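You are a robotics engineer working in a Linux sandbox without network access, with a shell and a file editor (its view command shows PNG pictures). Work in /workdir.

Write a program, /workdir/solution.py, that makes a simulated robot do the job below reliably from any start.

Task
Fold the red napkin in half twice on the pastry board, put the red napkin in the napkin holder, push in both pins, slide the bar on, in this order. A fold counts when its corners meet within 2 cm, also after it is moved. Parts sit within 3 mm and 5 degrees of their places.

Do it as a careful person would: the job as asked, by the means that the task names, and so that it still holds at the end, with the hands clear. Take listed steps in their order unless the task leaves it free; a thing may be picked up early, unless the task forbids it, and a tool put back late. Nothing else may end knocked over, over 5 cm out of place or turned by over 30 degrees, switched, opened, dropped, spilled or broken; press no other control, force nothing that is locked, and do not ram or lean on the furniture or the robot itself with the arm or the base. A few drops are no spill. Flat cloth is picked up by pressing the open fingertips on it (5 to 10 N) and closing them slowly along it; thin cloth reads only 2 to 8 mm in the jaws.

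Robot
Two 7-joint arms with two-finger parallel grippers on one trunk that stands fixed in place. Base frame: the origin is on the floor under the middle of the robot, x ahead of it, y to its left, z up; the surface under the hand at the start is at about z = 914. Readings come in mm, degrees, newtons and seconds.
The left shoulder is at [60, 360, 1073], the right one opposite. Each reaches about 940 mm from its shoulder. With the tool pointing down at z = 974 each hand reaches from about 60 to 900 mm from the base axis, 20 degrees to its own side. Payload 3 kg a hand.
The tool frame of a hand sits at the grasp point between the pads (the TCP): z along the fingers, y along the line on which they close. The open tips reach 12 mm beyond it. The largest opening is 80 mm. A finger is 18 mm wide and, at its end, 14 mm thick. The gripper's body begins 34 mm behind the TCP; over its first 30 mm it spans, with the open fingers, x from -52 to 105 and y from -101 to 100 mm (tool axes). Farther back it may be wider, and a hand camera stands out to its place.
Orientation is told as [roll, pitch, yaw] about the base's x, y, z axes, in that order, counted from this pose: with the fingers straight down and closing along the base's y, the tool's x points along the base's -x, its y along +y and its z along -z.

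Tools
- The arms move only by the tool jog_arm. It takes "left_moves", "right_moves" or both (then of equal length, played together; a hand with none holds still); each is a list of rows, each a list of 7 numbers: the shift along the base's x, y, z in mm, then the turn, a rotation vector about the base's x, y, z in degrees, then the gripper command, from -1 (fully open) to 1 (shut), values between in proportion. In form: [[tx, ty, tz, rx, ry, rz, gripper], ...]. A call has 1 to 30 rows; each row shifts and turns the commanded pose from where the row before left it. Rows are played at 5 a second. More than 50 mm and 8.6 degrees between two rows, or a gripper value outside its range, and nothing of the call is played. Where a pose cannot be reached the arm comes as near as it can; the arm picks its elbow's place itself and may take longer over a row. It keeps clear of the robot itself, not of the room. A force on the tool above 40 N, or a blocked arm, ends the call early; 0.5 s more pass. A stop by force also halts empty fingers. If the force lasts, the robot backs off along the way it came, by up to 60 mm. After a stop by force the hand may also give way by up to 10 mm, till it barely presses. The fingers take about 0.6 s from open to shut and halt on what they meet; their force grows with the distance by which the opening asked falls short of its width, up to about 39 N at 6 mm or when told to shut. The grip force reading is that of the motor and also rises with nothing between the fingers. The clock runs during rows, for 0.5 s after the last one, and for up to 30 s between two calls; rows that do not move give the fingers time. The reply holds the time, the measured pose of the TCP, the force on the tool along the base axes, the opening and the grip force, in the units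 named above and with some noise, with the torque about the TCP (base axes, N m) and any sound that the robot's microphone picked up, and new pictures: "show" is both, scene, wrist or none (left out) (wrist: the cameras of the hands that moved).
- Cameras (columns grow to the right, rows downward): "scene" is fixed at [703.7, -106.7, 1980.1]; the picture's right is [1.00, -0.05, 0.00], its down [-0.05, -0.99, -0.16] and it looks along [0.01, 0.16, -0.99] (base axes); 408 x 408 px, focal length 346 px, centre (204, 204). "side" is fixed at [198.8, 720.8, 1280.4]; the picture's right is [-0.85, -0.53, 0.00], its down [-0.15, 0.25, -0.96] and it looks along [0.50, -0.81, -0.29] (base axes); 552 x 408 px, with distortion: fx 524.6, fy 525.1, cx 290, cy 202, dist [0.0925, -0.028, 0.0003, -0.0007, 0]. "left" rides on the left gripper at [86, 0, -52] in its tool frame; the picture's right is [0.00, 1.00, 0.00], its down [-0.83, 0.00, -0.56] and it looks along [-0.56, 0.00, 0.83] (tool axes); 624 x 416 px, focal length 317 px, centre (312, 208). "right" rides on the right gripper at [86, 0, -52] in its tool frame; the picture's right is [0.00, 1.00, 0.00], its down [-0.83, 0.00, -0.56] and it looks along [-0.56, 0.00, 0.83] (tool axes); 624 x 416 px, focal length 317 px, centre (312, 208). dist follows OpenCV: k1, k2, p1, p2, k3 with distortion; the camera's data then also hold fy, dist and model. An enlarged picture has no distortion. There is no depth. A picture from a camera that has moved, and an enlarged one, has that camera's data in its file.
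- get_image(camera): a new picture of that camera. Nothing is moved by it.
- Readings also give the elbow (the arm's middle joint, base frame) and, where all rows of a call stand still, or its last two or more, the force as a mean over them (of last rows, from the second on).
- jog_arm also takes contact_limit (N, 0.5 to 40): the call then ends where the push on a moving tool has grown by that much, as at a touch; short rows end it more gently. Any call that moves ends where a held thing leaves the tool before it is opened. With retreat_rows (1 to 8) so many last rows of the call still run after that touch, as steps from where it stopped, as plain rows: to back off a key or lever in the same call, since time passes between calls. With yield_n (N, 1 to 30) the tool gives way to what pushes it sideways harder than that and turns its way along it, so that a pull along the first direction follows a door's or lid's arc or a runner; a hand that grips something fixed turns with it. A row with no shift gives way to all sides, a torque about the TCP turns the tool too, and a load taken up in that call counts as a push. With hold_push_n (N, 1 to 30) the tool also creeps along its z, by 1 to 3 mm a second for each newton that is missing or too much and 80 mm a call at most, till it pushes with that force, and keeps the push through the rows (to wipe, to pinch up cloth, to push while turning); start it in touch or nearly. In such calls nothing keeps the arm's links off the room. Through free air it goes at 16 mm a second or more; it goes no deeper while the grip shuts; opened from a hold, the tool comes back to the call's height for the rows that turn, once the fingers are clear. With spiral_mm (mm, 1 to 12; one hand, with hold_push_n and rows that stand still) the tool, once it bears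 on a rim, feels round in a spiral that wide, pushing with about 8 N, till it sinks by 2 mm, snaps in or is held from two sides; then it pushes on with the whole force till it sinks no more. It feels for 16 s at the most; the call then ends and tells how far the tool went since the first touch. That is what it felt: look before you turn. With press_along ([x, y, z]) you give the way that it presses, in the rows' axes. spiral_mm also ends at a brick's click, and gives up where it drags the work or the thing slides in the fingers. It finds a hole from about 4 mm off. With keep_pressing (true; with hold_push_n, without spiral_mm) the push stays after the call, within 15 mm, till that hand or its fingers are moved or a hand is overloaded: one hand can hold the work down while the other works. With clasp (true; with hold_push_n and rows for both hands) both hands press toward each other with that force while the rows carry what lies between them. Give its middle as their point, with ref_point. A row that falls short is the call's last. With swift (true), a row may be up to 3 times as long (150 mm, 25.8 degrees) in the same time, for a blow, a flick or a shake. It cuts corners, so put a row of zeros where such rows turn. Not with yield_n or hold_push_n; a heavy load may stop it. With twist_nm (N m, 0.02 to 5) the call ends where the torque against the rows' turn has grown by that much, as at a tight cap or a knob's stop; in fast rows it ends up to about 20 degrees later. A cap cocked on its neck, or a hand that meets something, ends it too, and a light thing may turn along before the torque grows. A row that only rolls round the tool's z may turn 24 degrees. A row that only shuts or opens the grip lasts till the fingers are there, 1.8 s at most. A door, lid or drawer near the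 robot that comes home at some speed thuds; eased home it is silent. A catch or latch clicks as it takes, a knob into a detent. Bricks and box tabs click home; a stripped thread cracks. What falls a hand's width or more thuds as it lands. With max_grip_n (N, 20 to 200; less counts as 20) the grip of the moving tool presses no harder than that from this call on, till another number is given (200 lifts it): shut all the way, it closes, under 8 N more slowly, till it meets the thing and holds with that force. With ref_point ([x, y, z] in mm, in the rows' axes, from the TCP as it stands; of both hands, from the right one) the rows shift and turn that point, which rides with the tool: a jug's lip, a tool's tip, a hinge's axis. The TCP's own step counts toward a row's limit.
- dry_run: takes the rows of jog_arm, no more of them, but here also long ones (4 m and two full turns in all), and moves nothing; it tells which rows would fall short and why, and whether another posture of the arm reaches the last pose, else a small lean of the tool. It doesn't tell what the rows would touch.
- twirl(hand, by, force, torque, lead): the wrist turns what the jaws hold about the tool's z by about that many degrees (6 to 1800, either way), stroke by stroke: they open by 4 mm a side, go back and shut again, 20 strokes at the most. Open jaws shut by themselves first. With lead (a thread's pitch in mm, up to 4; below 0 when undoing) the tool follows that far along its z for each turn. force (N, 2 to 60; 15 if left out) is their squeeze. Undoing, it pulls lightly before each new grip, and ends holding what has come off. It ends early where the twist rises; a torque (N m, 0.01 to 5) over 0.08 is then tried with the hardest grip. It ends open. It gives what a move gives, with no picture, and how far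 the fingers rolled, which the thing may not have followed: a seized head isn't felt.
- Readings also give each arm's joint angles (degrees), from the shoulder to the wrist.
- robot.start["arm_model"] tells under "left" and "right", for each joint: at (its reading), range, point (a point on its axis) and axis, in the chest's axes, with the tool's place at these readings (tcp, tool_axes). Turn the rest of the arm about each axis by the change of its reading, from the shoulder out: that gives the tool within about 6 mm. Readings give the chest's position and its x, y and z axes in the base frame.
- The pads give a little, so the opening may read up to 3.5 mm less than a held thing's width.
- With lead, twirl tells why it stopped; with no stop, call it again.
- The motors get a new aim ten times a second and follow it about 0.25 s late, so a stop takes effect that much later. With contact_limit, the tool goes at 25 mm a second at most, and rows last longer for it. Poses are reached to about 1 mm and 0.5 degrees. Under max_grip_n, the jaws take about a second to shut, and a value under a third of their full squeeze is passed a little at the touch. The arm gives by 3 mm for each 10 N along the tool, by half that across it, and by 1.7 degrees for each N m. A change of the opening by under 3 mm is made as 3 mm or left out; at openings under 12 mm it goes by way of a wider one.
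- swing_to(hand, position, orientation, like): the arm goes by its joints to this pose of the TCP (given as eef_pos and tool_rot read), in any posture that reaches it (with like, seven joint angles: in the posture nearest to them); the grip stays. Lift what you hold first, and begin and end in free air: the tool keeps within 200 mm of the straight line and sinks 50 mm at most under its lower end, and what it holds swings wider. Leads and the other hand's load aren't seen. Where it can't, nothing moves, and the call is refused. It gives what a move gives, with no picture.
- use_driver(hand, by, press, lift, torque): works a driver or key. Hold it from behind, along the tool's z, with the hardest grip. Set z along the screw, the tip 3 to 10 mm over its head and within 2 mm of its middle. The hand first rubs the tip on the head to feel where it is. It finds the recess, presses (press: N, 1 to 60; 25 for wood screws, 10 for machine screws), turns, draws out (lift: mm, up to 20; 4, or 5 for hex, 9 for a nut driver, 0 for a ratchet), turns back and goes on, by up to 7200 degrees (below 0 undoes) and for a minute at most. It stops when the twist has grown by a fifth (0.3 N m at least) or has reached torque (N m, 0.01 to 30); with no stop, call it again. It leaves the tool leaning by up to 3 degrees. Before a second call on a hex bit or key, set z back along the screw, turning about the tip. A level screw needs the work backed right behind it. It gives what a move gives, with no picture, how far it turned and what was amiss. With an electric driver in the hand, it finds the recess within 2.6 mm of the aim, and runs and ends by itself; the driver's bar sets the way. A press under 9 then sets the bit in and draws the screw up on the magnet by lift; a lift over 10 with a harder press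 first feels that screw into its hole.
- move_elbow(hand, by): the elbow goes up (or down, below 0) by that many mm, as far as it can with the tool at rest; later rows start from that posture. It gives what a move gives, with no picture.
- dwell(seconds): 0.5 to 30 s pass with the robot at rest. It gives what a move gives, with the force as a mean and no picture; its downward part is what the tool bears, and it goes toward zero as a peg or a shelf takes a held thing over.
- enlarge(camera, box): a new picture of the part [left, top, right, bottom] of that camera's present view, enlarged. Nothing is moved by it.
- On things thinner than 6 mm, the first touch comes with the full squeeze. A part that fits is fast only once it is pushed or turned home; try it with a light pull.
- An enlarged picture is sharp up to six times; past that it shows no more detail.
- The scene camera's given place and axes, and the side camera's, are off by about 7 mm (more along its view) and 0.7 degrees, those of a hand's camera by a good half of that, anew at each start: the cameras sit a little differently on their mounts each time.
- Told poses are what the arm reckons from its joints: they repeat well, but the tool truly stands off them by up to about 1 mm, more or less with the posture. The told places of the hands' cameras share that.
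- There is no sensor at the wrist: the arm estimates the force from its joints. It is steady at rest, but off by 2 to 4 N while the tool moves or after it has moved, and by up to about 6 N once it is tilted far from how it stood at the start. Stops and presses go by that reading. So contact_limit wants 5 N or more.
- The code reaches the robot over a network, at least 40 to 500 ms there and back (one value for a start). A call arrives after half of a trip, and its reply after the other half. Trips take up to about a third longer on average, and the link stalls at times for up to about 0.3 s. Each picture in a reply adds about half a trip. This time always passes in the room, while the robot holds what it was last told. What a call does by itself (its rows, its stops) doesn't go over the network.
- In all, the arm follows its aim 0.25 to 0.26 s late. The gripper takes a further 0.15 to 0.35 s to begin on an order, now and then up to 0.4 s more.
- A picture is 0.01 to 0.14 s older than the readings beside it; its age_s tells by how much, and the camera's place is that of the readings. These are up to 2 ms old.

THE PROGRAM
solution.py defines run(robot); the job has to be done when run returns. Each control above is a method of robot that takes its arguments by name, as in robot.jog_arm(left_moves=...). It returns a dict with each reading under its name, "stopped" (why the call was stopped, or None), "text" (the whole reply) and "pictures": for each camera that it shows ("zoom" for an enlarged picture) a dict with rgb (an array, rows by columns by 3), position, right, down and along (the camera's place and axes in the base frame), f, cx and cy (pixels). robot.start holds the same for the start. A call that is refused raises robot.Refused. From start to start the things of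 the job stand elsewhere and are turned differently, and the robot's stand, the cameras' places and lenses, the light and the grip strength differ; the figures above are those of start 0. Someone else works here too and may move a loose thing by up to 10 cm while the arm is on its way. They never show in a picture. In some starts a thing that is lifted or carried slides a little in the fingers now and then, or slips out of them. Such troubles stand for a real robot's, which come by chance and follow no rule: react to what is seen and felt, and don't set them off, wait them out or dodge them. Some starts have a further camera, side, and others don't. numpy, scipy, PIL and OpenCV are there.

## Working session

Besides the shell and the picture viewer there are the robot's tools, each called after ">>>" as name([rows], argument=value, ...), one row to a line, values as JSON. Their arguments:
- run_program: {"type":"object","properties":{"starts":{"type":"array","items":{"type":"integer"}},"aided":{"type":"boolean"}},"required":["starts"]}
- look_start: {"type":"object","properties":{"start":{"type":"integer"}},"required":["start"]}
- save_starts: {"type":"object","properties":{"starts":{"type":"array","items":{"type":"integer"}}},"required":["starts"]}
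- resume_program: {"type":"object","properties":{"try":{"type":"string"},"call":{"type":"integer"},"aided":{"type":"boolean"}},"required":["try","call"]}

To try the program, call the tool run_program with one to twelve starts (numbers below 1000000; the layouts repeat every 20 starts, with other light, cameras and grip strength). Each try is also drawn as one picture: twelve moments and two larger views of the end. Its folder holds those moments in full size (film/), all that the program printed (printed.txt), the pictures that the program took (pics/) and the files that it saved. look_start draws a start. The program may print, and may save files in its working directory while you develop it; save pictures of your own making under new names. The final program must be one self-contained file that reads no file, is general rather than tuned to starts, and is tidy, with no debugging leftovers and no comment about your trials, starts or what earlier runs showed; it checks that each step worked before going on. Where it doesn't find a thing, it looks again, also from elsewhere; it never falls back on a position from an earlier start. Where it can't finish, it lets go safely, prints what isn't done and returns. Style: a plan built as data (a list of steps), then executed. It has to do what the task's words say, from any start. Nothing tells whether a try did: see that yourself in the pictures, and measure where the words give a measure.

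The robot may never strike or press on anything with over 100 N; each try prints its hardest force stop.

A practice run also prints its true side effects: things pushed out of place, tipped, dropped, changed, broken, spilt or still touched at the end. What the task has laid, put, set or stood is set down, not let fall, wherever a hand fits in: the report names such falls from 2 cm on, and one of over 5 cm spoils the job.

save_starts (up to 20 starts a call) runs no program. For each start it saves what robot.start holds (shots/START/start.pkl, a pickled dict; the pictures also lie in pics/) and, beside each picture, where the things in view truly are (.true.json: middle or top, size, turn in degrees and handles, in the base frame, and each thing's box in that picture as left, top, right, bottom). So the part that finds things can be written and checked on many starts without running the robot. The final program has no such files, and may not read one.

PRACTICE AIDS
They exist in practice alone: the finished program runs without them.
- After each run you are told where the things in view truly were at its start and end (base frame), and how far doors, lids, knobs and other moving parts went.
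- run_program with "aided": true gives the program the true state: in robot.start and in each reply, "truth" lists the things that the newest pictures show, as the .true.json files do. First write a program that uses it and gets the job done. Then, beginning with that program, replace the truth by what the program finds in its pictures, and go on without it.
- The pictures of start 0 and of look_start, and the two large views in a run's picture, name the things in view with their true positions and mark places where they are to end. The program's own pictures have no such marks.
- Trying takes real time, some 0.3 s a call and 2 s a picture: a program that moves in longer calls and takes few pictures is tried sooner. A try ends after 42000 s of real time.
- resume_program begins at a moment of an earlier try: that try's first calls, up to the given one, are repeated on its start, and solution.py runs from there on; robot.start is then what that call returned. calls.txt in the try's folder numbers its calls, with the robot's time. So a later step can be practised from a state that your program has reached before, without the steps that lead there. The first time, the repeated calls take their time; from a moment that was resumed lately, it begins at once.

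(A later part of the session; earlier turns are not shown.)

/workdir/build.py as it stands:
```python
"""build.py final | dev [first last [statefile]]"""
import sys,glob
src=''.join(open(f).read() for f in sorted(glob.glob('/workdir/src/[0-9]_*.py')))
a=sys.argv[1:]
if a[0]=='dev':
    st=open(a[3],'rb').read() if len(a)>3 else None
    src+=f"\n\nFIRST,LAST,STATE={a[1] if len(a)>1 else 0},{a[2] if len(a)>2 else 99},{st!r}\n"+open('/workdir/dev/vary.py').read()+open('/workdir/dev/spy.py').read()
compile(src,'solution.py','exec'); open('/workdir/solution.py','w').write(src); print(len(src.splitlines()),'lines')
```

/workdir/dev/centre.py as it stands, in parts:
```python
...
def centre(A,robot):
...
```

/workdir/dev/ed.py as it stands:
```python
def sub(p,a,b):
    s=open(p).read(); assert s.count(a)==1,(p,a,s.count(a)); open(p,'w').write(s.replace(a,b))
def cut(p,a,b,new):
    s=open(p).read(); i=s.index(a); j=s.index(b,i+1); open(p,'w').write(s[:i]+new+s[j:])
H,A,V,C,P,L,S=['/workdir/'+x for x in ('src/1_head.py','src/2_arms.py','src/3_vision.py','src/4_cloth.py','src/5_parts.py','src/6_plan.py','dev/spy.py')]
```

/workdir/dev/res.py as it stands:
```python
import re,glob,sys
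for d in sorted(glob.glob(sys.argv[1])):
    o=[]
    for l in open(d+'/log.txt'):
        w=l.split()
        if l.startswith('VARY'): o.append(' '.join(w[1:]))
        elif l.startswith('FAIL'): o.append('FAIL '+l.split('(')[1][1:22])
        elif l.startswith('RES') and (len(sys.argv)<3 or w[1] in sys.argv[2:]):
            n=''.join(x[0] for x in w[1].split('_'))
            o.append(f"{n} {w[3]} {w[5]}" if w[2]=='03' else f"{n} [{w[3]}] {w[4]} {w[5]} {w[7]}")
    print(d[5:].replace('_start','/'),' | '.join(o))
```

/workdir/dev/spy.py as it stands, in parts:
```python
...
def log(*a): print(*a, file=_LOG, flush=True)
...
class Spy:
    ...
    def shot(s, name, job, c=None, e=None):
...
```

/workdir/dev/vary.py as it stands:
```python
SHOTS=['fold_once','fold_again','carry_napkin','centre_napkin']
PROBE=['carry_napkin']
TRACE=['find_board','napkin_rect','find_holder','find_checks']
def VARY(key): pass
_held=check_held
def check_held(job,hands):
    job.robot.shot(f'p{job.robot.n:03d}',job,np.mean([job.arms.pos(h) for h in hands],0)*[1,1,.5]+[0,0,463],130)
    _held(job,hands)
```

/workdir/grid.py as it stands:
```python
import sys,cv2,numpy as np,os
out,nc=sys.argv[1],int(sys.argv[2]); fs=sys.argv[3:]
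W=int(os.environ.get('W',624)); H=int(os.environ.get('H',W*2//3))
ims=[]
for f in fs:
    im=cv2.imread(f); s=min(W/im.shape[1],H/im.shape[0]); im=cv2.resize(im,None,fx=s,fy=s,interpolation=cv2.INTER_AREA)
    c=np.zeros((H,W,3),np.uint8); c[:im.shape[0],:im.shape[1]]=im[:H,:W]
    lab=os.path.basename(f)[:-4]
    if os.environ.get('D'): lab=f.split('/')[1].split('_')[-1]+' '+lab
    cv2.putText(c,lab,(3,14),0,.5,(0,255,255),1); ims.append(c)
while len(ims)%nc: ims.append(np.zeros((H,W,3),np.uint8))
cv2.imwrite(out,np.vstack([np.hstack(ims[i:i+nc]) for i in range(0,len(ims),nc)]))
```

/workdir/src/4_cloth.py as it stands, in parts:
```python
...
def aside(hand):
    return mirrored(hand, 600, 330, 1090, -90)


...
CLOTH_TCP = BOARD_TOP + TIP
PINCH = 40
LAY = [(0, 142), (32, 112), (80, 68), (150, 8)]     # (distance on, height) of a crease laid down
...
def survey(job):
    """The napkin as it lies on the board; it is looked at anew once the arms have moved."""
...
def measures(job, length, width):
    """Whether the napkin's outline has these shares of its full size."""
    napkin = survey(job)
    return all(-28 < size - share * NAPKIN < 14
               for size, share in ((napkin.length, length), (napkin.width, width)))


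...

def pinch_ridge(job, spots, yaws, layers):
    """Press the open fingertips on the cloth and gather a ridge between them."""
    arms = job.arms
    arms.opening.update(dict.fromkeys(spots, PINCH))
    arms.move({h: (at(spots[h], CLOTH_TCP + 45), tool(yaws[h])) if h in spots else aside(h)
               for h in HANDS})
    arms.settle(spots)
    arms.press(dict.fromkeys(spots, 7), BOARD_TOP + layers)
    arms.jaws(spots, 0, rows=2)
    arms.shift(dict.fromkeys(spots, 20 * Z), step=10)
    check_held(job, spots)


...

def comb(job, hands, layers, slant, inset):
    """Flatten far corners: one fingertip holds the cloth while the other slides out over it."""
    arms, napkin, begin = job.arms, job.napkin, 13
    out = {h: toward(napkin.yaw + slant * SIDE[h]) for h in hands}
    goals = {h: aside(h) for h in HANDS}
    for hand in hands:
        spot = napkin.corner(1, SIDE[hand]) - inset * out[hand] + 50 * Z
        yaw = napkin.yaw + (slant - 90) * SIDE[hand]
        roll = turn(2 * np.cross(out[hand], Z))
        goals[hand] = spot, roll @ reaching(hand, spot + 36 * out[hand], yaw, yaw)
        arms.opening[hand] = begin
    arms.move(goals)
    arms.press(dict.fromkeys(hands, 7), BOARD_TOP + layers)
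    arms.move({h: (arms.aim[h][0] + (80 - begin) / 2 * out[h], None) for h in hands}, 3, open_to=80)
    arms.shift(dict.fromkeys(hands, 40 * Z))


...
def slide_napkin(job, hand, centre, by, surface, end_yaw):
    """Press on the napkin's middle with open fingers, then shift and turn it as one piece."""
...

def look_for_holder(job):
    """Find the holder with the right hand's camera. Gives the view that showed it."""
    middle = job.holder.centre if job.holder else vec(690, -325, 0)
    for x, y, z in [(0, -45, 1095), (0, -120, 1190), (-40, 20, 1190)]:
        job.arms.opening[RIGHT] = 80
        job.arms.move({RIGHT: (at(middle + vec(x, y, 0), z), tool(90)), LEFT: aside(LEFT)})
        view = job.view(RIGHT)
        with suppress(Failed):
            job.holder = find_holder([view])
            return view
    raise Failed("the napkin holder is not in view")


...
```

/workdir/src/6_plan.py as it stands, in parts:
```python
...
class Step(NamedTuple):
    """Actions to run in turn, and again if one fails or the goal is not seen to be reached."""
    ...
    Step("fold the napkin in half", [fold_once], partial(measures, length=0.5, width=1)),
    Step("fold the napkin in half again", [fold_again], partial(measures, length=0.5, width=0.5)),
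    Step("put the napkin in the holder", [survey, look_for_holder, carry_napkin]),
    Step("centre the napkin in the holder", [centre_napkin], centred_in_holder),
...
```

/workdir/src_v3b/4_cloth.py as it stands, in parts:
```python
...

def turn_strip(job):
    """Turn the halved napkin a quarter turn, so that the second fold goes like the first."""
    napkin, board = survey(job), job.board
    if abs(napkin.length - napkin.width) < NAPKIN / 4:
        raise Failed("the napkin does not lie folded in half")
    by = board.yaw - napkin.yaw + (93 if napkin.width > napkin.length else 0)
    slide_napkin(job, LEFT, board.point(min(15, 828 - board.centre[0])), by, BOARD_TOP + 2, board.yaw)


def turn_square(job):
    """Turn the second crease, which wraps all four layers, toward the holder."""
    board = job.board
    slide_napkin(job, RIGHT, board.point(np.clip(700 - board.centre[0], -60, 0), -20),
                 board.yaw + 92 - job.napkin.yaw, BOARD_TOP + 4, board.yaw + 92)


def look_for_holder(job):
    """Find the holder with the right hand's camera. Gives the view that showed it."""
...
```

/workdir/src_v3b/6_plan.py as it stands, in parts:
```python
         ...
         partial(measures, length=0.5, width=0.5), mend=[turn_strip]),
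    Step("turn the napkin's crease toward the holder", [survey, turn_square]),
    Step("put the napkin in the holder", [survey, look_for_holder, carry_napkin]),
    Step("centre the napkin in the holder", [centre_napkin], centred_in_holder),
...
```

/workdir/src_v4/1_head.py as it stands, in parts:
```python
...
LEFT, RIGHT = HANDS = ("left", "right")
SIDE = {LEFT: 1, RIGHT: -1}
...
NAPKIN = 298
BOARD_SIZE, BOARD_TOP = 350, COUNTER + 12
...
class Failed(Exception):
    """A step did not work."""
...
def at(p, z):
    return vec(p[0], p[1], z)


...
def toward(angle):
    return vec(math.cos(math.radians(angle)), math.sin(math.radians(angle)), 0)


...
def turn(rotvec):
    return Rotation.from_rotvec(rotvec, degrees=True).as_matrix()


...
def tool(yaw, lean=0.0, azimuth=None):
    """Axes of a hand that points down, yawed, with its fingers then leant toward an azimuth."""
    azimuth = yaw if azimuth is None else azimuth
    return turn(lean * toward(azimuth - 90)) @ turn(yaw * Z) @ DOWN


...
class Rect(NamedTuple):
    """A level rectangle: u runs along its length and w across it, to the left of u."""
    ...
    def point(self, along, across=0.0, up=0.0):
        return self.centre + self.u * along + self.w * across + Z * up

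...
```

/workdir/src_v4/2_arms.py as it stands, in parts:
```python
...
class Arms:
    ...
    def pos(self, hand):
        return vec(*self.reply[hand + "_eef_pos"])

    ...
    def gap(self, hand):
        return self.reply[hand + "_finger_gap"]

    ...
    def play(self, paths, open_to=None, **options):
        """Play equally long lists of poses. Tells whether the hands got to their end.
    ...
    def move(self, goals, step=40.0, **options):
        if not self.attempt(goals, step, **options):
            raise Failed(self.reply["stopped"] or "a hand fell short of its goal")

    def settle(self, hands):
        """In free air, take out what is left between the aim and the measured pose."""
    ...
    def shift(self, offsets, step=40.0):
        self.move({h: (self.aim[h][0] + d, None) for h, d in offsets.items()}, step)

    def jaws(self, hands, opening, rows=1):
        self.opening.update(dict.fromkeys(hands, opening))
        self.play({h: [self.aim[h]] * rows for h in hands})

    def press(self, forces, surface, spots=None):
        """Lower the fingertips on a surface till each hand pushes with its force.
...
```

>>> run_program(starts=[29,34,23,27], aided=true)

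```text
start 29: the program ran to its end; ended at 82 s after 70 calls; force stops 0; side effects: none; picture: runs/023_start29/film.png
truly, at the start (base frame, mm): red napkin middle [746.0, 9.0, 928.0], its own corners [[603.0, 159.0, 927.0], [591.0, -122.0, 927.0], [887.0, -144.0, 927.0], [901.0, 149.0, 926.0]], 98% lying open; pastry board top [714.0, 13.0, 926.0], turned -91.0 degrees; napkin holder top [690.0, -300.0, 922.0], turned 0.0 degrees; weight bar middle [822.0, 307.0, 923.0], turned 4.0 degrees; brass pin middle [677.0, 406.0, 946.0], turned -117.0 degrees; brass pin middle [722.0, 383.0, 946.0], turned -117.0 degrees; bottle stopper middle [661.0, 253.0, 924.0], turned -174.0 degrees; pin block middle [699.0, 394.0, 924.0], turned -27.0 degrees; napkin holder middle [690.0, -300.0, 927.0], turned 0.0 degrees; pastry board middle [714.0, 13.0, 920.0], turned -91.0 degrees
truly, at the end (base frame, mm): red napkin middle [681.0, -19.0, 938.0], its own corners [[695.0, 118.0, 927.0], [693.0, -70.0, 927.0], [743.0, 2.0, 927.0], [757.0, 32.0, 927.0]], 26% lying open; pastry board top [714.0, 13.0, 926.0], turned -91.0 degrees; napkin holder top [690.0, -300.0, 922.0], turned 0.0 degrees; weight bar middle [822.0, 307.0, 923.0], turned 4.0 degrees; brass pin middle [677.0, 406.0, 946.0], turned -117.0 degrees; brass pin middle [722.0, 383.0, 946.0], turned -117.0 degrees; pastry board middle [714.0, 13.0, 920.0], turned -91.0 degrees; bottle stopper middle [661.0, 253.0, 924.0], turned -174.0 degrees; napkin holder middle [690.0, -300.0, 927.0], turned 0.0 degrees; pin block middle [699.0, 394.0, 924.0], turned -27.0 degrees; towel drawer middle [737.0, 172.0, 787.0], slid to 0.0 (shut 0.0, open 380.0); cutlery drawer middle [736.0, -255.0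, 786.0], slid to 0.0 (shut 0.0, open 380.0)
truly, parts that move: cutlery drawer slides from 0 (shut) to 380 (open) mm: 0 at the start, 0 to 0 on the way, 0 at the end; towel drawer slides from 0 (shut) to 380 (open) mm: 0 at the start, 0 to 0 on the way, 0 at the end; wrap drawer slides from 0 (shut) to 380 (open) mm: 0 at the start, 0 to 0 on the way, 0 at the end
fold the napkin in half again: the napkin does not lie folded in half
fold the napkin in half again: the napkin does not lie folded in half
Not done: fold the napkin in half again; put the napkin in the holder; centre the napkin in the holder

start 34: the program ran to its end; ended at 97 s after 67 calls; force stops 0; side effects: none; picture: runs/023_start34/film.png
truly, at the start (base frame, mm): red napkin middle [747.0, -16.0, 926.0], its own corners [[592.0, 119.0, 915.0], [615.0, -165.0, 915.0], [903.0, -152.0, 927.0], [886.0, 140.0, 927.0]], 96% lying open; pastry board top [817.0, -31.0, 926.0], turned -89.0 degrees; napkin holder top [690.0, -350.0, 922.0], turned 0.0 degrees; weight bar middle [666.0, 273.0, 923.0], turned 1.0 degrees; brass pin middle [682.0, 367.0, 946.0], turned -108.0 degrees; brass pin middle [730.0, 351.0, 946.0], turned -108.0 degrees; bottle stopper middle [661.0, 203.0, 924.0], turned -174.0 degrees; pin block middle [706.0, 359.0, 924.0], turned -18.0 degrees; napkin holder middle [690.0, -350.0, 927.0], turned 0.0 degrees
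truly, at the end (base frame, mm): red napkin middle [749.0, -65.0, 937.0], its own corners [[738.0, 80.0, 927.0], [771.0, -113.0, 927.0], [810.0, -41.0, 927.0], [811.0, -12.0, 935.0]], 27% lying open; pastry board top [817.0, -32.0, 926.0], turned -89.0 degrees; napkin holder top [690.0, -350.0, 922.0], turned 0.0 degrees; weight bar middle [666.0, 273.0, 923.0], turned 1.0 degrees; brass pin middle [682.0, 367.0, 946.0], turned -108.0 degrees; brass pin middle [730.0, 351.0, 946.0], turned -108.0 degrees; bottle stopper middle [661.0, 203.0, 924.0], turned -174.0 degrees; pastry board middle [817.0, -32.0, 920.0], turned -89.0 degrees; napkin holder middle [690.0, -350.0, 927.0], turned 0.0 degrees; pin block middle [706.0, 359.0, 924.0], turned -18.0 degrees
truly, parts that move: cutlery drawer slides from 0 (shut) to 380 (open) mm: 0 at the start, 0 to 0 on the way, 0 at the end; towel drawer slides from 0 (shut) to 380 (open) mm: 0 at the start, 0 to 0 on the way, 0 at the end; wrap drawer slides from 0 (shut) to 380 (open) mm: 0 at the start, 0 to 0 on the way, 0 at the end
fold the napkin in half again: the napkin does not lie folded in half
fold the napkin in half again: the napkin does not lie folded in half
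Not done: fold the napkin in half again; put the napkin in the holder; centre the napkin in the holder

start 23: the program ran to its end; ended at 83 s after 69 calls; force stops 0; side effects: none; picture: runs/023_start23/film.png
truly, at the start (base frame, mm): red napkin middle [757.0, 26.0, 928.0], its own corners [[609.0, 171.0, 927.0], [607.0, -110.0, 927.0], [903.0, -122.0, 927.0], [907.0, 171.0, 927.0]], 98% lying open; pastry board top [743.0, 17.0, 926.0], turned -89.0 degrees; napkin holder top [690.0, -300.0, 922.0], turned 0.0 degrees; weight bar middle [683.0, 329.0, 923.0], turned -3.0 degrees; brass pin middle [636.0, 402.0, 946.0], turned -103.0 degrees; brass pin middle [685.0, 391.0, 946.0], turned -103.0 degrees; pin block middle [661.0, 397.0, 924.0], turned -13.0 degrees; bottle stopper middle [661.0, 254.0, 924.0], turned -174.0 degrees; napkin holder middle [690.0, -300.0, 927.0], turned 0.0 degrees; pastry board middle [743.0, 17.0, 920.0], turned -89.0 degrees
truly, at the end (base frame, mm): red napkin middle [679.0, -20.0, 937.0], its own corners [[673.0, 118.0, 927.0], [713.0, -69.0, 927.0], [738.0, 14.0, 932.0], [762.0, 29.0, 938.0]], 30% lying open; pastry board top [743.0, 17.0, 926.0], turned -89.0 degrees; napkin holder top [690.0, -300.0, 922.0], turned 0.0 degrees; weight bar middle [683.0, 329.0, 923.0], turned -3.0 degrees; brass pin middle [636.0, 402.0, 946.0], turned -103.0 degrees; brass pin middle [685.0, 391.0, 946.0], turned -103.0 degrees; bottle stopper middle [661.0, 254.0, 924.0], turned -174.0 degrees; pastry board middle [743.0, 17.0, 920.0], turned -89.0 degrees; napkin holder middle [690.0, -300.0, 927.0], turned 0.0 degrees; pin block middle [661.0, 397.0, 924.0], turned -13.0 degrees; towel drawer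 middle [737.0, 172.0, 787.0], slid to 0.0 (shut 0.0, open 380.0); cutlery drawer middle [736.0, -255.0, 786.0], slid to 0.0 (shut 0.0, open 380.0)
truly, parts that move: cutlery drawer slides from 0 (shut) to 380 (open) mm: 0 at the start, 0 to 0 on the way, 0 at the end; towel drawer slides from 0 (shut) to 380 (open) mm: 0 at the start, 0 to 0 on the way, 0 at the end; wrap drawer slides from 0 (shut) to 380 (open) mm: 0 at the start, 0 to 0 on the way, 0 at the end
fold the napkin in half again: the napkin does not lie folded in half
fold the napkin in half again: the napkin does not lie folded in half
Not done: fold the napkin in half again; put the napkin in the holder; centre the napkin in the holder

start 27: the program ran to its end; ended at 100 s after 71 calls; force stops 0; side effects: none; picture: runs/023_start27/film.png
truly, at the start (base frame, mm): red napkin middle [752.0, -31.0, 927.0], its own corners [[602.0, 110.0, 920.0], [606.0, -171.0, 927.0], [902.0, -176.0, 927.0], [898.0, 118.0, 927.0]], 98% lying open; pastry board top [784.0, -22.0, 926.0], turned -93.0 degrees; napkin holder top [690.0, -350.0, 922.0], turned 0.0 degrees; weight bar middle [572.0, 313.0, 923.0], turned 88.0 degrees; brass pin middle [673.0, 274.0, 946.0], turned -74.0 degrees; brass pin middle [721.0, 288.0, 946.0], turned -74.0 degrees; bottle stopper middle [661.0, 203.0, 924.0], turned -174.0 degrees; pin block middle [697.0, 281.0, 924.0], turned 16.0 degrees; napkin holder middle [690.0, -350.0, 927.0], turned 0.0 degrees
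truly, at the end (base frame, mm): red napkin middle [704.0, -53.0, 937.0], its own corners [[710.0, 86.0, 927.0], [711.0, -109.0, 927.0], [758.0, -38.0, 929.0], [783.0, 4.0, 927.0]], 31% lying open; pastry board top [784.0, -22.0, 926.0], turned -93.0 degrees; napkin holder top [690.0, -350.0, 922.0], turned 0.0 degrees; weight bar middle [572.0, 313.0, 923.0], turned 88.0 degrees; brass pin middle [673.0, 274.0, 946.0], turned -74.0 degrees; brass pin middle [721.0, 288.0, 946.0], turned -74.0 degrees; bottle stopper middle [661.0, 203.0, 924.0], turned -174.0 degrees; pastry board middle [784.0, -22.0, 920.0], turned -93.0 degrees; pin block middle [697.0, 281.0, 924.0], turned 16.0 degrees; napkin holder middle [690.0, -350.0, 927.0], turned 0.0 degrees; towel drawer middle [737.0, 122.0, 787.0], slid to 0.0 (shut 0.0, open 380.0); cutlery drawer middle [736.0, -305.0, 786.0], slid to 0.0 (shut 0.0, open 380.0)
truly, parts that move: cutlery drawer slides from 0 (shut) to 380 (open) mm: 0 at the start, 0 to 0 on the way, 0 at the end; towel drawer slides from 0 (shut) to 380 (open) mm: 0 at the start, 0 to 0 on the way, 0 at the end; wrap drawer slides from 0 (shut) to 380 (open) mm: 0 at the start, 0 to 0 on the way, 0 at the end
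fold the napkin in half again: the napkin does not lie folded in half
fold the napkin in half again: the napkin does not lie folded in half
Not done: fold the napkin in half again; put the napkin in the holder; centre the napkin in the holder
```

```bash
cd /workdir; python3 dev/res.py 'runs/023*'; grep -h PROBE runs/023_*/log.txt;  D=1 W=380 python3 grid.py v/g.png 5 $(for s in 27 29; do ls -tr runs/023_start$s/s_p*.png | sort | head -8;  ls runs/023_start$s/s_fold_*; done)
```

```text
023/23 fo -3,1,0 -4,3,0 | fa -89,89,-11 -25,-83,-5 | FAIL the napkin does not l | fa -89,89,-11 -25,-83,-5 | FAIL the napkin does not l | fa -89,89,-11 -25,-83,-5
023/27 fo -4,2,0 -3,4,0 | fa -73,82,0 -47,-71,-2 | FAIL the napkin does not l | fa -73,82,0 -47,-71,-2 | FAIL the napkin does not l | fa -73,82,0 -47,-71,-2
023/29 fo -4,2,0 -3,3,0 | fa -62,86,0 -50,-72,0 | FAIL the napkin does not l | fa -62,86,0 -50,-72,0 | FAIL the napkin does not l | fa -62,86,0 -50,-72,0
023/34 fo -1,0,0 -2,2,-1 | fa -73,92,-8 -39,-72,0 | FAIL the napkin does not l | fa -73,92,-8 -39,-72,0 | FAIL the napkin does not l | fa -73,92,-8 -39,-72,0
```

View /workdir/v/g.png

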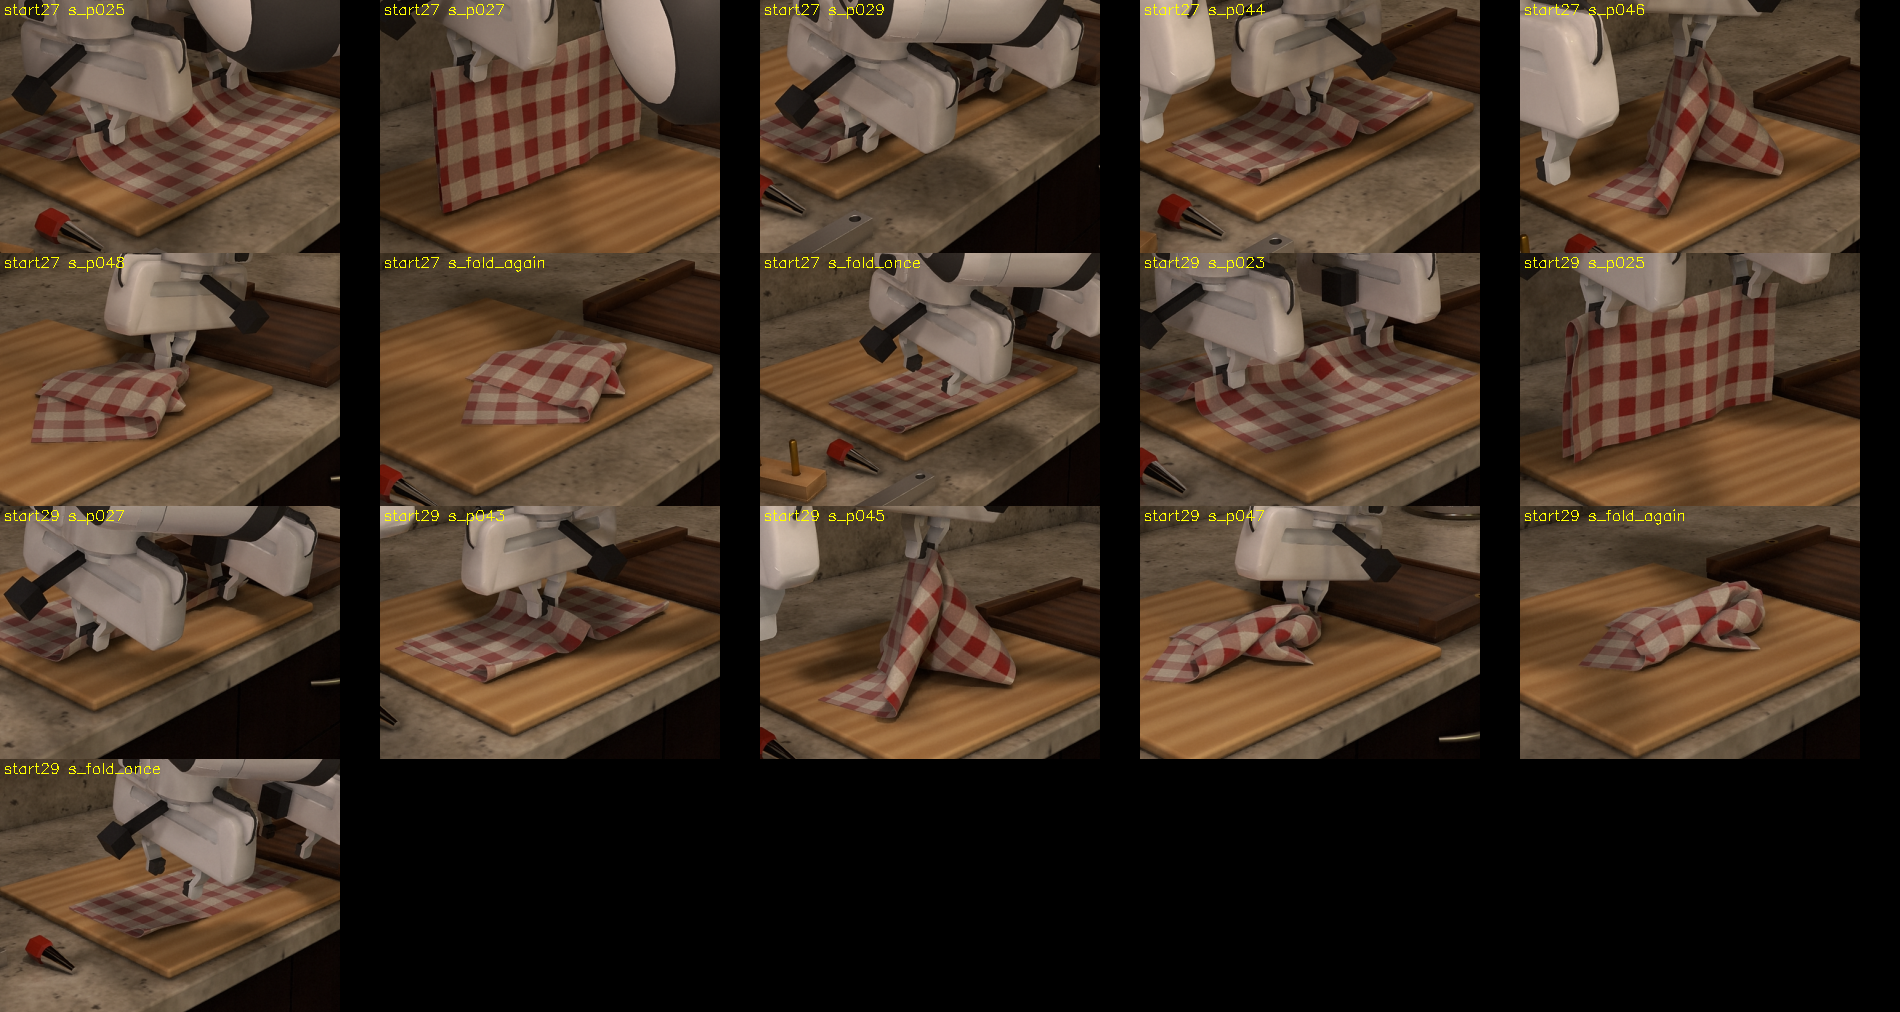

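```bash
cd /workdir && sed -n '/ACT fold_once/,/RES fold_again/p' runs/023_start29/log.txt | grep -E "#|rect" | cut -c1-150; python3 - <<'E'
exec(open('dev/ed.py').read())
cut(C,'def pinch_ridge','def comb','''def holding(hand, yaw, apart, trail=0.0):
    """Axes of a hand whose fingers close along a yaw, leant apart from the other and trailing."""
    return turn(trail * toward(yaw - 90)) @ tool(yaw - 90 * SIDE[hand], apart)


def fold(job, layers, inset, apart):
    """Pinch the line across the middle, lift it till both halves hang, and lay them down as one."""
    arms, board, napkin = job.arms, job.board, job.napkin
    arms.opening.update(dict.fromkeys(HANDS, PINCH))
    arms.move({h: (napkin.point(0, (napkin.width / 2 - inset) * SIDE[h], 55),
                   holding(h, napkin.yaw, apart)) for h in HANDS})
    arms.settle(HANDS)
    arms.press(dict.fromkeys(HANDS, 7), BOARD_TOP + layers)
    arms.jaws(HANDS, 0, rows=2)
    arms.shift(dict.fromkeys(HANDS, 20 * Z), step=10)
    way = Rect(at(board.point(max(15, 770 - board.centre[0])), CLOTH_TCP), board.yaw)
    across = NAPKIN / layers / 2 - inset - 1
    for leg in (LAY[:1], LAY[1:]):
        check_held(job, HANDS)
        arms.move({h: (*[way.point(-back, across * SIDE[h], up) for back, up in leg],
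                       holding(h, way.yaw, apart, 12)) for h in HANDS}, step=12)
    check_held(job, HANDS)
    arms.jaws(HANDS, 50)
    arms.shift(dict.fromkeys(HANDS, 50 * Z - 12 * way.u), step=15)


def fold_once(job):
    if not measures(job, 1, 1):
        raise Failed("the napkin does not lie open")
    fold(job, layers=1, inset=45, apart=0)


def fold_again(job):
    if not measures(job, 1, 0.5):
        raise Failed("the napkin does not lie folded in half")
    fold(job, layers=2, inset=23, apart=20)


''')
sub(C,'def look_for_holder','''def turn_strip(job):
    """Turn the halved napkin a quarter turn, so that the second fold goes like the first."""
    napkin, board = survey(job), job.board
    if abs(napkin.length - napkin.width) < NAPKIN / 4:
        raise Failed("the napkin does not lie folded in half")
    by = board.yaw - napkin.yaw + (93 if napkin.width > napkin.length else 0)
    slide_napkin(job, LEFT, board.point(min(0, 785 - board.centre[0])), by, BOARD_TOP + 2, board.yaw)


def turn_square(job):
    """Turn the second crease, which wraps all four layers, toward the holder."""
    board = job.board
    slide_napkin(job, RIGHT, board.point(np.clip(700 - board.centre[0], -60, 0), -20),
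                 board.yaw + 92 - job.napkin.yaw, BOARD_TOP + 4, board.yaw + 92)


def look_for_holder''')
sub(L,'''    Step("fold the napkin in half again"''','''    Step("turn the napkin", [turn_strip], partial(measures, length=1, width=0.5)),
    Step("fold the napkin in half again"''')
sub(L,'''    Step("put the napkin in the holder"''','''    Step("turn the napkin's crease toward the holder", [survey, turn_square]),
    Step("put the napkin in the holder"''')
sub('dev/vary.py',"'fold_once','fold_again',","'fold_once','turn_strip','fold_again','turn_square',")
E
python3 build.py dev 0 7
```

```text
  #16 t=20.0/4 | l 748.2,105.9,982.5 r-0,0,-93 F-0.2,0.8,0.3 g39.9 | r 739.3,-87.8,983.4 r0,0,87 F1,2.4,0.1 g39.9  
  #17 t=20.9/2 | l 748.1,105.7,983.9 r-0,-0,-93 F0.6,0.6,-0.2 g39.9 | r 738.2,-87.2,983.6 r0,-0,87 F0.4,1.8,0 g39.9  
  #18 t=21.8/2 | l 749.1,106.2,982.6 r0,0,-93 F-0.2,0.3,0.3 g39.9 | r 738.4,-87.3,982.1 r-0,0,87 F0.1,2.9,-0.1 g39.9  
  #19 t=22.8/2 | l 748.3,104.8,983.3 r-0,-0,-93 F0.8,0.1,0.7 g39.9  
  #20 t=23.8/3 | l 747.9,104.7,944 r-0,-0,-93 F-0.2,-0.4,0.8 g39.9 | r 738.8,-87.6,942.9 r-0,0,87 F1.5,1.2,0.1 g39.9  
  #21 t=25.1/7 | l 748.3,104.8,939.8 r0,-0,-93 F-1,0.5,7 g39.9 | r 739.3,-87.4,939.8 r-0,0,87 F-0.2,0.3,6.5 g40.2  
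  #22 t=26.5/13 | l 748.8,104.5,939.8 r0,-0,-93 F0.7,-0.1,7.1 g1.8 | r 739.8,-87,939.8 r-0,-0,87 F0.4,1,6.3 g1.8  
  #23 t=27.8/11 | l 748,104.7,956.3 r0,-0,-93 F0.8,-1.1,-0.4 g1.8 | r 738.9,-87.1,955.6 r-0,0,87 F1.4,1.4,-0.8 g1.8  
  #25 t=30.9/27 | l 771,112.2,1080.6 r12,-0,-91 F0.8,-0.7,-0.6 g1.8 | r 768.2,-92.7,1079.9 r-12,-0,89 F1.2,2.3,-1.5 g1.8  
  #27 t=35.4/38 | l 621.9,116.1,946.9 r12,-0,-91 F1.4,-0.3,1.1 g1.8 | r 618.9,-89.3,946.3 r-12,-0,89 F1.7,0.6,2.6 g1.8  
  #29 t=37.3/10 | l 621.4,115.7,946.8 r12,-0,-91 F1.6,0,0.2 g50.0 | r 619,-89.4,946.7 r-12,-0,89 F2.5,0,3.4 g50.0  
  #30 t=38.8/5 | l 609.3,117,996.1 r12,-0,-91 F2,-0.2,0.5 g50.0 | r 607.2,-89.4,995.5 r-12,-0,89 F0.5,-0.5,-0.6 g50.0  
  #32 t=40.8/4 | l 699.8,129.9,1130.4 r-0,-0,-90 F0.5,-0.3,0.2 g79.8 | r 700.5,-129.7,1129.2 r-0,0,90 F1.7,1.5,0.3 g80.1  
    = napkin_rect [682.9,13.1 yaw -0.7 147x297]
  #35 t=45.8/10 | l 600.5,330,1091.1 r-0,-0,-90 F0.5,-0.4,-0.4 g79.8 | r 683.6,13,983.5 r-0,0,-1 F0.1,1.3,0.4 g39.9  
  #36 t=46.7/2 | r 683.6,13,983.5 r-0,0,-1 F0.1,1.3,0.4 g39.9  
  #37 t=47.5/2 | r 682.4,13.9,982.4 r-0,0,-1 F0.7,0.1,0.1 g39.9  
  #38 t=48.4/2 | r 683.4,12.9,983.1 r0,-0,-1 F0.8,0.6,-0.5 g39.9  
  #39 t=49.4/3 | r 683.1,13.3,945.5 r0,-0,-1 F0.6,2.7,1.1 g39.9  
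  #40 t=50.9/8 | r 683.4,13.3,940.3 r0,-0,-1 F-0.5,1.8,6.4 g39.9  
  #41 t=51.7/9 | r 683.5,13.4,940.2 r0,-0,-1 F-0.9,1.6,8.3 g39.9  
  #42 t=54.2/29 | r 683.8,13.5,940.2 r0,-0,-1 F-1.3,1.5,7.9 g1.8  
  #43 t=55.4/17 | r 682.8,12.5,956.3 r0,-0,-1 F1.2,1.9,1.6 g1.8  
  #45 t=58.5/28 | r 683.1,42.6,1081.1 r12,-0,-1 F0.6,2,0.2 g1.8  
  #47 t=63.0/42 | r 681.2,-107,946.4 r12,-0,-1 F0.4,1,-0.8 g1.8  
  #49 t=64.7/14 | r 681.3,-106.7,946.8 r12,-0,-1 F0.5,0.9,-1.1 g49.7  
  #50 t=66.1/9 | r 680.9,-119.7,996.7 r12,-0,-1 F0.4,3.4,-1.2 g49.7  
1373 lines
```

>>> run_program(starts=[29,34,26,27], aided=true)

```text
start 29: the program ran to its end; ended at 102 s after 80 calls; force stops 0; side effects: none; picture: runs/024_start29/film.png
truly, at the start (base frame, mm): red napkin middle [746.0, 9.0, 928.0], its own corners [[603.0, 159.0, 927.0], [591.0, -122.0, 927.0], [887.0, -144.0, 927.0], [901.0, 149.0, 926.0]], 98% lying open; pastry board top [714.0, 13.0, 926.0], turned -91.0 degrees; napkin holder top [690.0, -300.0, 922.0], turned 0.0 degrees; weight bar middle [822.0, 307.0, 923.0], turned 4.0 degrees; brass pin middle [677.0, 406.0, 946.0], turned -117.0 degrees; brass pin middle [722.0, 383.0, 946.0], turned -117.0 degrees; bottle stopper middle [661.0, 253.0, 924.0], turned -174.0 degrees; pin block middle [699.0, 394.0, 924.0], turned -27.0 degrees; napkin holder middle [690.0, -300.0, 927.0], turned 0.0 degrees; pastry board middle [714.0, 13.0, 920.0], turned -91.0 degrees
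truly, at the end (base frame, mm): red napkin middle [694.0, -14.0, 937.0], its own corners [[683.0, -49.0, 927.0], [802.0, -58.0, 927.0], [763.0, 80.0, 927.0], [750.0, 66.0, 927.0]], 30% lying open; pastry board top [712.0, 12.0, 926.0], turned -91.0 degrees; napkin holder top [690.0, -300.0, 922.0], turned 0.0 degrees; weight bar middle [822.0, 307.0, 923.0], turned 4.0 degrees; brass pin middle [677.0, 406.0, 946.0], turned -117.0 degrees; brass pin middle [722.0, 383.0, 946.0], turned -117.0 degrees; bottle stopper middle [661.0, 253.0, 924.0], turned -174.0 degrees; pastry board middle [712.0, 12.0, 920.0], turned -91.0 degrees; napkin holder middle [690.0, -300.0, 927.0], turned 0.0 degrees; pin block middle [699.0, 394.0, 924.0], turned -27.0 degrees; towel drawer middle [737.0, 172.0, 787.0], slid to 0.0 (shut 0.0, open 380.0); cutlery drawer middle [736.0, -255.0, 786.0], slid to 0.0 (shut 0.0, open 380.0)
truly, parts that move: cutlery drawer slides from 0 (shut) to 380 (open) mm: 0 at the start, 0 to 0 on the way, 0 at the end; towel drawer slides from 0 (shut) to 380 (open) mm: 0 at the start, 0 to 0 on the way, 0 at the end; wrap drawer slides from 0 (shut) to 380 (open) mm: 0 at the start, 0 to 0 on the way, 0 at the end
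fold the napkin in half again: the napkin does not lie folded in half
fold the napkin in half again: the napkin does not lie folded in half
Not done: fold the napkin in half again; turn the napkin's crease toward the holder; put the napkin in the holder; centre the napkin in the holder

start 34: the program ran to its end; ended at 175 s after 129 calls; force stops 0; side effects: none; picture: runs/024_start34/film.png
truly, at the start (base frame, mm): red napkin middle [747.0, -16.0, 926.0], its own corners [[592.0, 119.0, 915.0], [615.0, -165.0, 915.0], [903.0, -152.0, 927.0], [886.0, 140.0, 927.0]], 96% lying open; pastry board top [817.0, -31.0, 926.0], turned -89.0 degrees; napkin holder top [690.0, -350.0, 922.0], turned 0.0 degrees; weight bar middle [666.0, 273.0, 923.0], turned 1.0 degrees; brass pin middle [682.0, 367.0, 946.0], turned -108.0 degrees; brass pin middle [730.0, 351.0, 946.0], turned -108.0 degrees; bottle stopper middle [661.0, 203.0, 924.0], turned -174.0 degrees; pin block middle [706.0, 359.0, 924.0], turned -18.0 degrees; napkin holder middle [690.0, -350.0, 927.0], turned 0.0 degrees
truly, at the end (base frame, mm): red napkin middle [694.0, -342.0, 927.0], its own corners [[700.0, -230.0, 937.0], [734.0, -232.0, 933.0], [594.0, -292.0, 923.0], [593.0, -299.0, 923.0]], 34% lying open; pastry board top [814.0, -26.0, 926.0], turned -89.0 degrees; napkin holder top [690.0, -350.0, 922.0], turned 0.0 degrees; weight bar middle [666.0, 273.0, 923.0], turned 1.0 degrees; brass pin middle [682.0, 367.0, 946.0], turned -108.0 degrees; brass pin middle [730.0, 351.0, 946.0], turned -108.0 degrees; napkin holder middle [690.0, -350.0, 927.0], turned 0.0 degrees; pin block middle [706.0, 359.0, 924.0], turned -18.0 degrees; bottle stopper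 middle [661.0, 203.0, 924.0], turned -174.0 degrees; tea towel middle [960.0, 451.0, 917.0], its own corners [[793.0, 565.0, 915.0], [795.0, 561.0, 917.0], [802.0, 562.0, 918.0], [807.0, 562.0, 920.0]], 27% lying open; pastry board middle [814.0, -26.0, 920.0], turned -89.0 degrees
truly, parts that move: cutlery drawer slides from 0 (shut) to 380 (open) mm: 0 at the start, 0 to 0 on the way, 0 at the end; towel drawer slides from 0 (shut) to 380 (open) mm: 0 at the start, 0 to 0 on the way, 0 at the end; wrap drawer slides from 0 (shut) to 380 (open) mm: 0 at the start, 0 to 0 on the way, 0 at the end
fold the napkin in half again: the napkin does not lie folded in half
fold the napkin in half again: the napkin does not lie folded in half
Done.

start 26: the program ran to its end; ended at 99 s after 84 calls; force stops 0; side effects: none; picture: runs/024_start26/film.png
truly, at the start (base frame, mm): red napkin middle [724.0, -9.0, 926.0], its own corners [[575.0, 132.0, 915.0], [579.0, -149.0, 915.0], [873.0, -154.0, 927.0], [870.0, 140.0, 927.0]], 97% lying open; pastry board top [807.0, -38.0, 926.0], turned -90.0 degrees; napkin holder top [690.0, -350.0, 922.0], turned 0.0 degrees; weight bar middle [669.0, 257.0, 923.0], turned 4.0 degrees; brass pin middle [705.0, 327.0, 946.0], turned -57.0 degrees; brass pin middle [747.0, 354.0, 946.0], turned -57.0 degrees; bottle stopper middle [661.0, 203.0, 924.0], turned -174.0 degrees; napkin holder middle [690.0, -350.0, 927.0], turned 0.0 degrees; pin block middle [726.0, 341.0, 924.0], turned 33.0 degrees; pastry board middle [807.0, -38.0, 920.0], turned -90.0 degrees; cutlery drawer middle [736.0, -305.0, 786.0], slid to 0.0 (shut 0.0, open 380.0)
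truly, at the end (base frame, mm): red napkin middle [745.0, -61.0, 934.0], its own corners [[713.0, -60.0, 927.0], [857.0, -91.0, 927.0], [804.0, 39.0, 927.0], [776.0, 31.0, 927.0]], 32% lying open; pastry board top [802.0, -39.0, 926.0], turned -90.0 degrees; napkin holder top [690.0, -350.0, 922.0], turned 0.0 degrees; weight bar middle [669.0, 257.0, 923.0], turned 4.0 degrees; brass pin middle [705.0, 327.0, 946.0], turned -57.0 degrees; brass pin middle [747.0, 354.0, 946.0], turned -57.0 degrees; bottle stopper middle [661.0, 203.0, 924.0], turned -174.0 degrees; pastry board middle [802.0, -39.0, 920.0], turned -90.0 degrees; pin block middle [726.0, 341.0, 924.0], turned 33.0 degrees; napkin holder middle [690.0, -350.0, 927.0], turned 0.0 degrees; towel drawer middle [737.0, 122.0, 787.0], slid to 0.0 (shut 0.0, open 380.0); cutlery drawer middle [736.0, -305.0, 786.0], slid to 0.0 (shut 0.0, open 380.0)
truly, parts that move: cutlery drawer slides from 0 (shut) to 380 (open) mm: 0 at the start, 0 to 0 on the way, 0 at the end; towel drawer slides from 0 (shut) to 380 (open) mm: 0 at the start, 0 to 0 on the way, 0 at the end; wrap drawer slides from 0 (shut) to 380 (open) mm: 0 at the start, 0 to 0 on the way, 0 at the end
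fold the napkin in half again: the napkin does not lie folded in half
fold the napkin in half again: the napkin does not lie folded in half
Not done: fold the napkin in half again; turn the napkin's crease toward the holder; put the napkin in the holder; centre the napkin in the holder

start 27: the program ran to its end; ended at 110 s after 81 calls; force stops 0; side effects: none; picture: runs/024_start27/film.png
truly, at the start (base frame, mm): red napkin middle [752.0, -31.0, 927.0], its own corners [[602.0, 110.0, 920.0], [606.0, -171.0, 927.0], [902.0, -176.0, 927.0], [898.0, 118.0, 927.0]], 98% lying open; pastry board top [784.0, -22.0, 926.0], turned -93.0 degrees; napkin holder top [690.0, -350.0, 922.0], turned 0.0 degrees; weight bar middle [572.0, 313.0, 923.0], turned 88.0 degrees; brass pin middle [673.0, 274.0, 946.0], turned -74.0 degrees; brass pin middle [721.0, 288.0, 946.0], turned -74.0 degrees; bottle stopper middle [661.0, 203.0, 924.0], turned -174.0 degrees; pin block middle [697.0, 281.0, 924.0], turned 16.0 degrees; napkin holder middle [690.0, -350.0, 927.0], turned 0.0 degrees
truly, at the end (base frame, mm): red napkin middle [729.0, -39.0, 936.0], its own corners [[716.0, -49.0, 926.0], [844.0, -39.0, 927.0], [789.0, 70.0, 927.0], [785.0, 26.0, 927.0]], 34% lying open; pastry board top [784.0, -22.0, 926.0], turned -93.0 degrees; napkin holder top [690.0, -350.0, 922.0], turned 0.0 degrees; weight bar middle [572.0, 313.0, 923.0], turned 88.0 degrees; brass pin middle [673.0, 274.0, 946.0], turned -74.0 degrees; brass pin middle [721.0, 288.0, 946.0], turned -74.0 degrees; bottle stopper middle [661.0, 203.0, 924.0], turned -174.0 degrees; pastry board middle [784.0, -22.0, 920.0], turned -93.0 degrees; pin block middle [697.0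, 281.0, 924.0], turned 16.0 degrees; napkin holder middle [690.0, -350.0, 927.0], turned 0.0 degrees; towel drawer middle [737.0, 122.0, 787.0], slid to 0.0 (shut 0.0, open 380.0); cutlery drawer middle [736.0, -305.0, 786.0], slid to 0.0 (shut 0.0, open 380.0)
truly, parts that move: cutlery drawer slides from 0 (shut) to 380 (open) mm: 0 at the start, 0 to 0 on the way, 0 at the end; towel drawer slides from 0 (shut) to 380 (open) mm: 0 at the start, 0 to 0 on the way, 0 at the end; wrap drawer slides from 0 (shut) to 380 (open) mm: 0 at the start, 0 to 0 on the way, 0 at the end
fold the napkin in half again: the napkin does not lie folded in half
fold the napkin in half again: the napkin does not lie folded in half
Not done: fold the napkin in half again; turn the napkin's crease toward the holder; put the napkin in the holder; centre the napkin in the holder
```

```bash
cd /workdir; python3 dev/res.py 'runs/024*'; grep -h PROBE runs/024_*/log.txt;  D=1 W=380 python3 grid.py v/g.png 5 $(for s in 27 29; do ls -tr runs/024_start$s/s_p*.png | sort | tail -n +4| head -5;  ls runs/024_start$s/s_{turn_strip,fold_again,turn_square,carry_napkin,centre_napkin}*; done 2>/dev/null)
```

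```text
024/26 fo -12,6,0 -1,7,0 | ts -5,-11,0 -7,-1,0 | fa -63,-91,0 53,-130,0 | FAIL the napkin does not l | fa -63,-91,0 53,-130,0 | FAIL the napkin does not l | fa -63,-91,0 53,-130,0
024/27 fo -4,3,0 -3,4,0 | ts -3,-3,0 -5,-3,0 | fa -69,-75,-1 55,-109,0 | FAIL the napkin does not l | fa -69,-75,-1 55,-109,0 | FAIL the napkin does not l | fa -69,-75,-1 55,-109,0
024/29 fo -2,1,-1 -3,2,0 | ts 0,-2,-1 -2,-3,0 | fa -67,-115,0 39,-138,0 | FAIL the napkin does not l | fa -67,-115,0 39,-138,0 | FAIL the napkin does not l | fa -67,-115,0 39,-138,0
024/34 fo -2,1,0 -3,3,0 | ts -1,-2,0 -2,-3,0 | fa -51,-94,0 58,-117,0 | FAIL the napkin does not l | fa -51,-94,0 58,-117,0 | FAIL the napkin does not l | fa -51,-94,0 58,-117,0 | ts 82,-67,0 116,44,0 | cn 93,60,-8 122,52,-9 | cn 81,94,9 114,93,11 | cn 107,69,14 140,60,10
PROBE 2.2 79,-68,-1 120,58,0 0,0,0 -7,-11,0
PROBE 2.0 83,-53,0 127,66,0 0,0,0 0,-11,0
PROBE 2.0 88,75,-5 122,77,-3 0,0,0 -6,-7,-2
PROBE 69.8 87,51,-11 121,52,-12 0,0,0 -5,-10,-3
```

View /workdir/v/g.png

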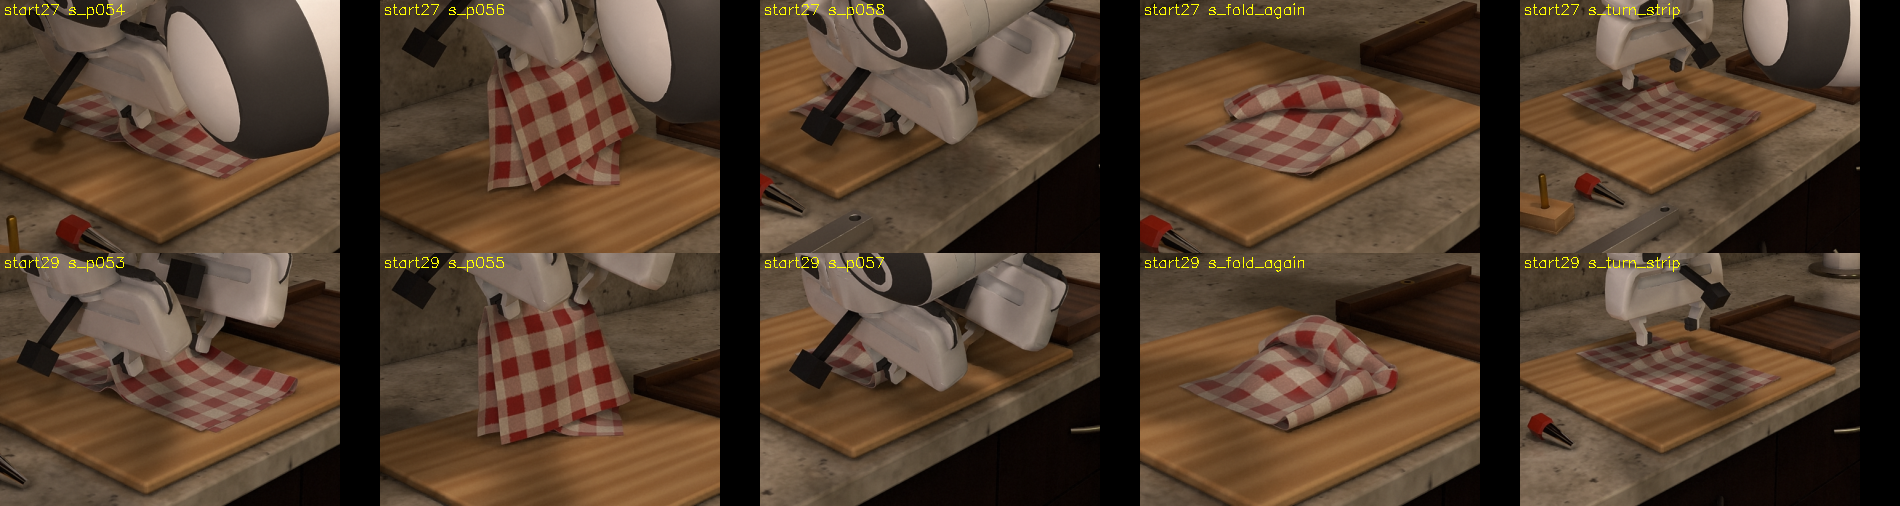

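```bash
cd /workdir && grep -E "^STEP" runs/024_start29/log.txt; ls runs/024_start29/state*|tr '\n' ' '; cp dev/vary.py dev/vary24.py; cat > dev/vary.py <<'E'
SHOTS=[]
PROBE=[]
TRACE=[]
def VARY(key): pass
def tests(job):
    arms,n=job.arms,job.napkin
    h=RIGHT
    for k,(along,across,op,F,rows) in enumerate([(0,50,80,8,15),(-75,50,40,8,15),(75,50,40,18,1),(-100,-25,40,3,1),(50,-25,80,8,1),(-25,-25,64,14,15)]):
        arms.opening[h]=op
        arms.move({h:(n.point(along,across,45),tool(n.yaw+90)),LEFT:aside(LEFT)})
        arms.press({h:F},BOARD_TOP+2)
        if rows>1: arms.play({h:[arms.aim[h]]*rows},open_to=0.01)
        arms.jaws([h],0,rows=2); g=arms.gap(h)
        arms.shift({h:10*Z},step=10)
        job.robot.shot(f'q{k}',job,arms.pos(h),50)
        log('RES',op,F,rows,g,arms.gap(h))
        arms.shift({h:-10*Z},step=10)
        arms.jaws([h],op,rows=2)
        arms.shift({h:30*Z})
TEST=[Step('x',[tests],tries=1)]
E
N=$(grep "^STEP fold the napkin in half again" runs/024_start29/log.txt | awk '{print $NF}'); echo $N; python3 build.py dev 0 6 runs/024_start29/state_$N.pkl
```

```text
STEP calibrate the hand cameras call 0
STEP fold the napkin in half call 12
STEP turn the napkin call 36
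STEP fold the napkin in half again call 46
runs/024_start29/state_0.pkl runs/024_start29/state_12.pkl runs/024_start29/state_15.pkl runs/024_start29/state_33.pkl runs/024_start29/state_36.pkl runs/024_start29/state_43.pkl runs/024_start29/state_46.pkl runs/024_start29/state_61.pkl runs/024_start29/state_64.pkl runs/024_start29/state_69.pkl runs/024_start29/state_72.pkl runs/024_start29/state_77.pkl 46
1385 lines
```

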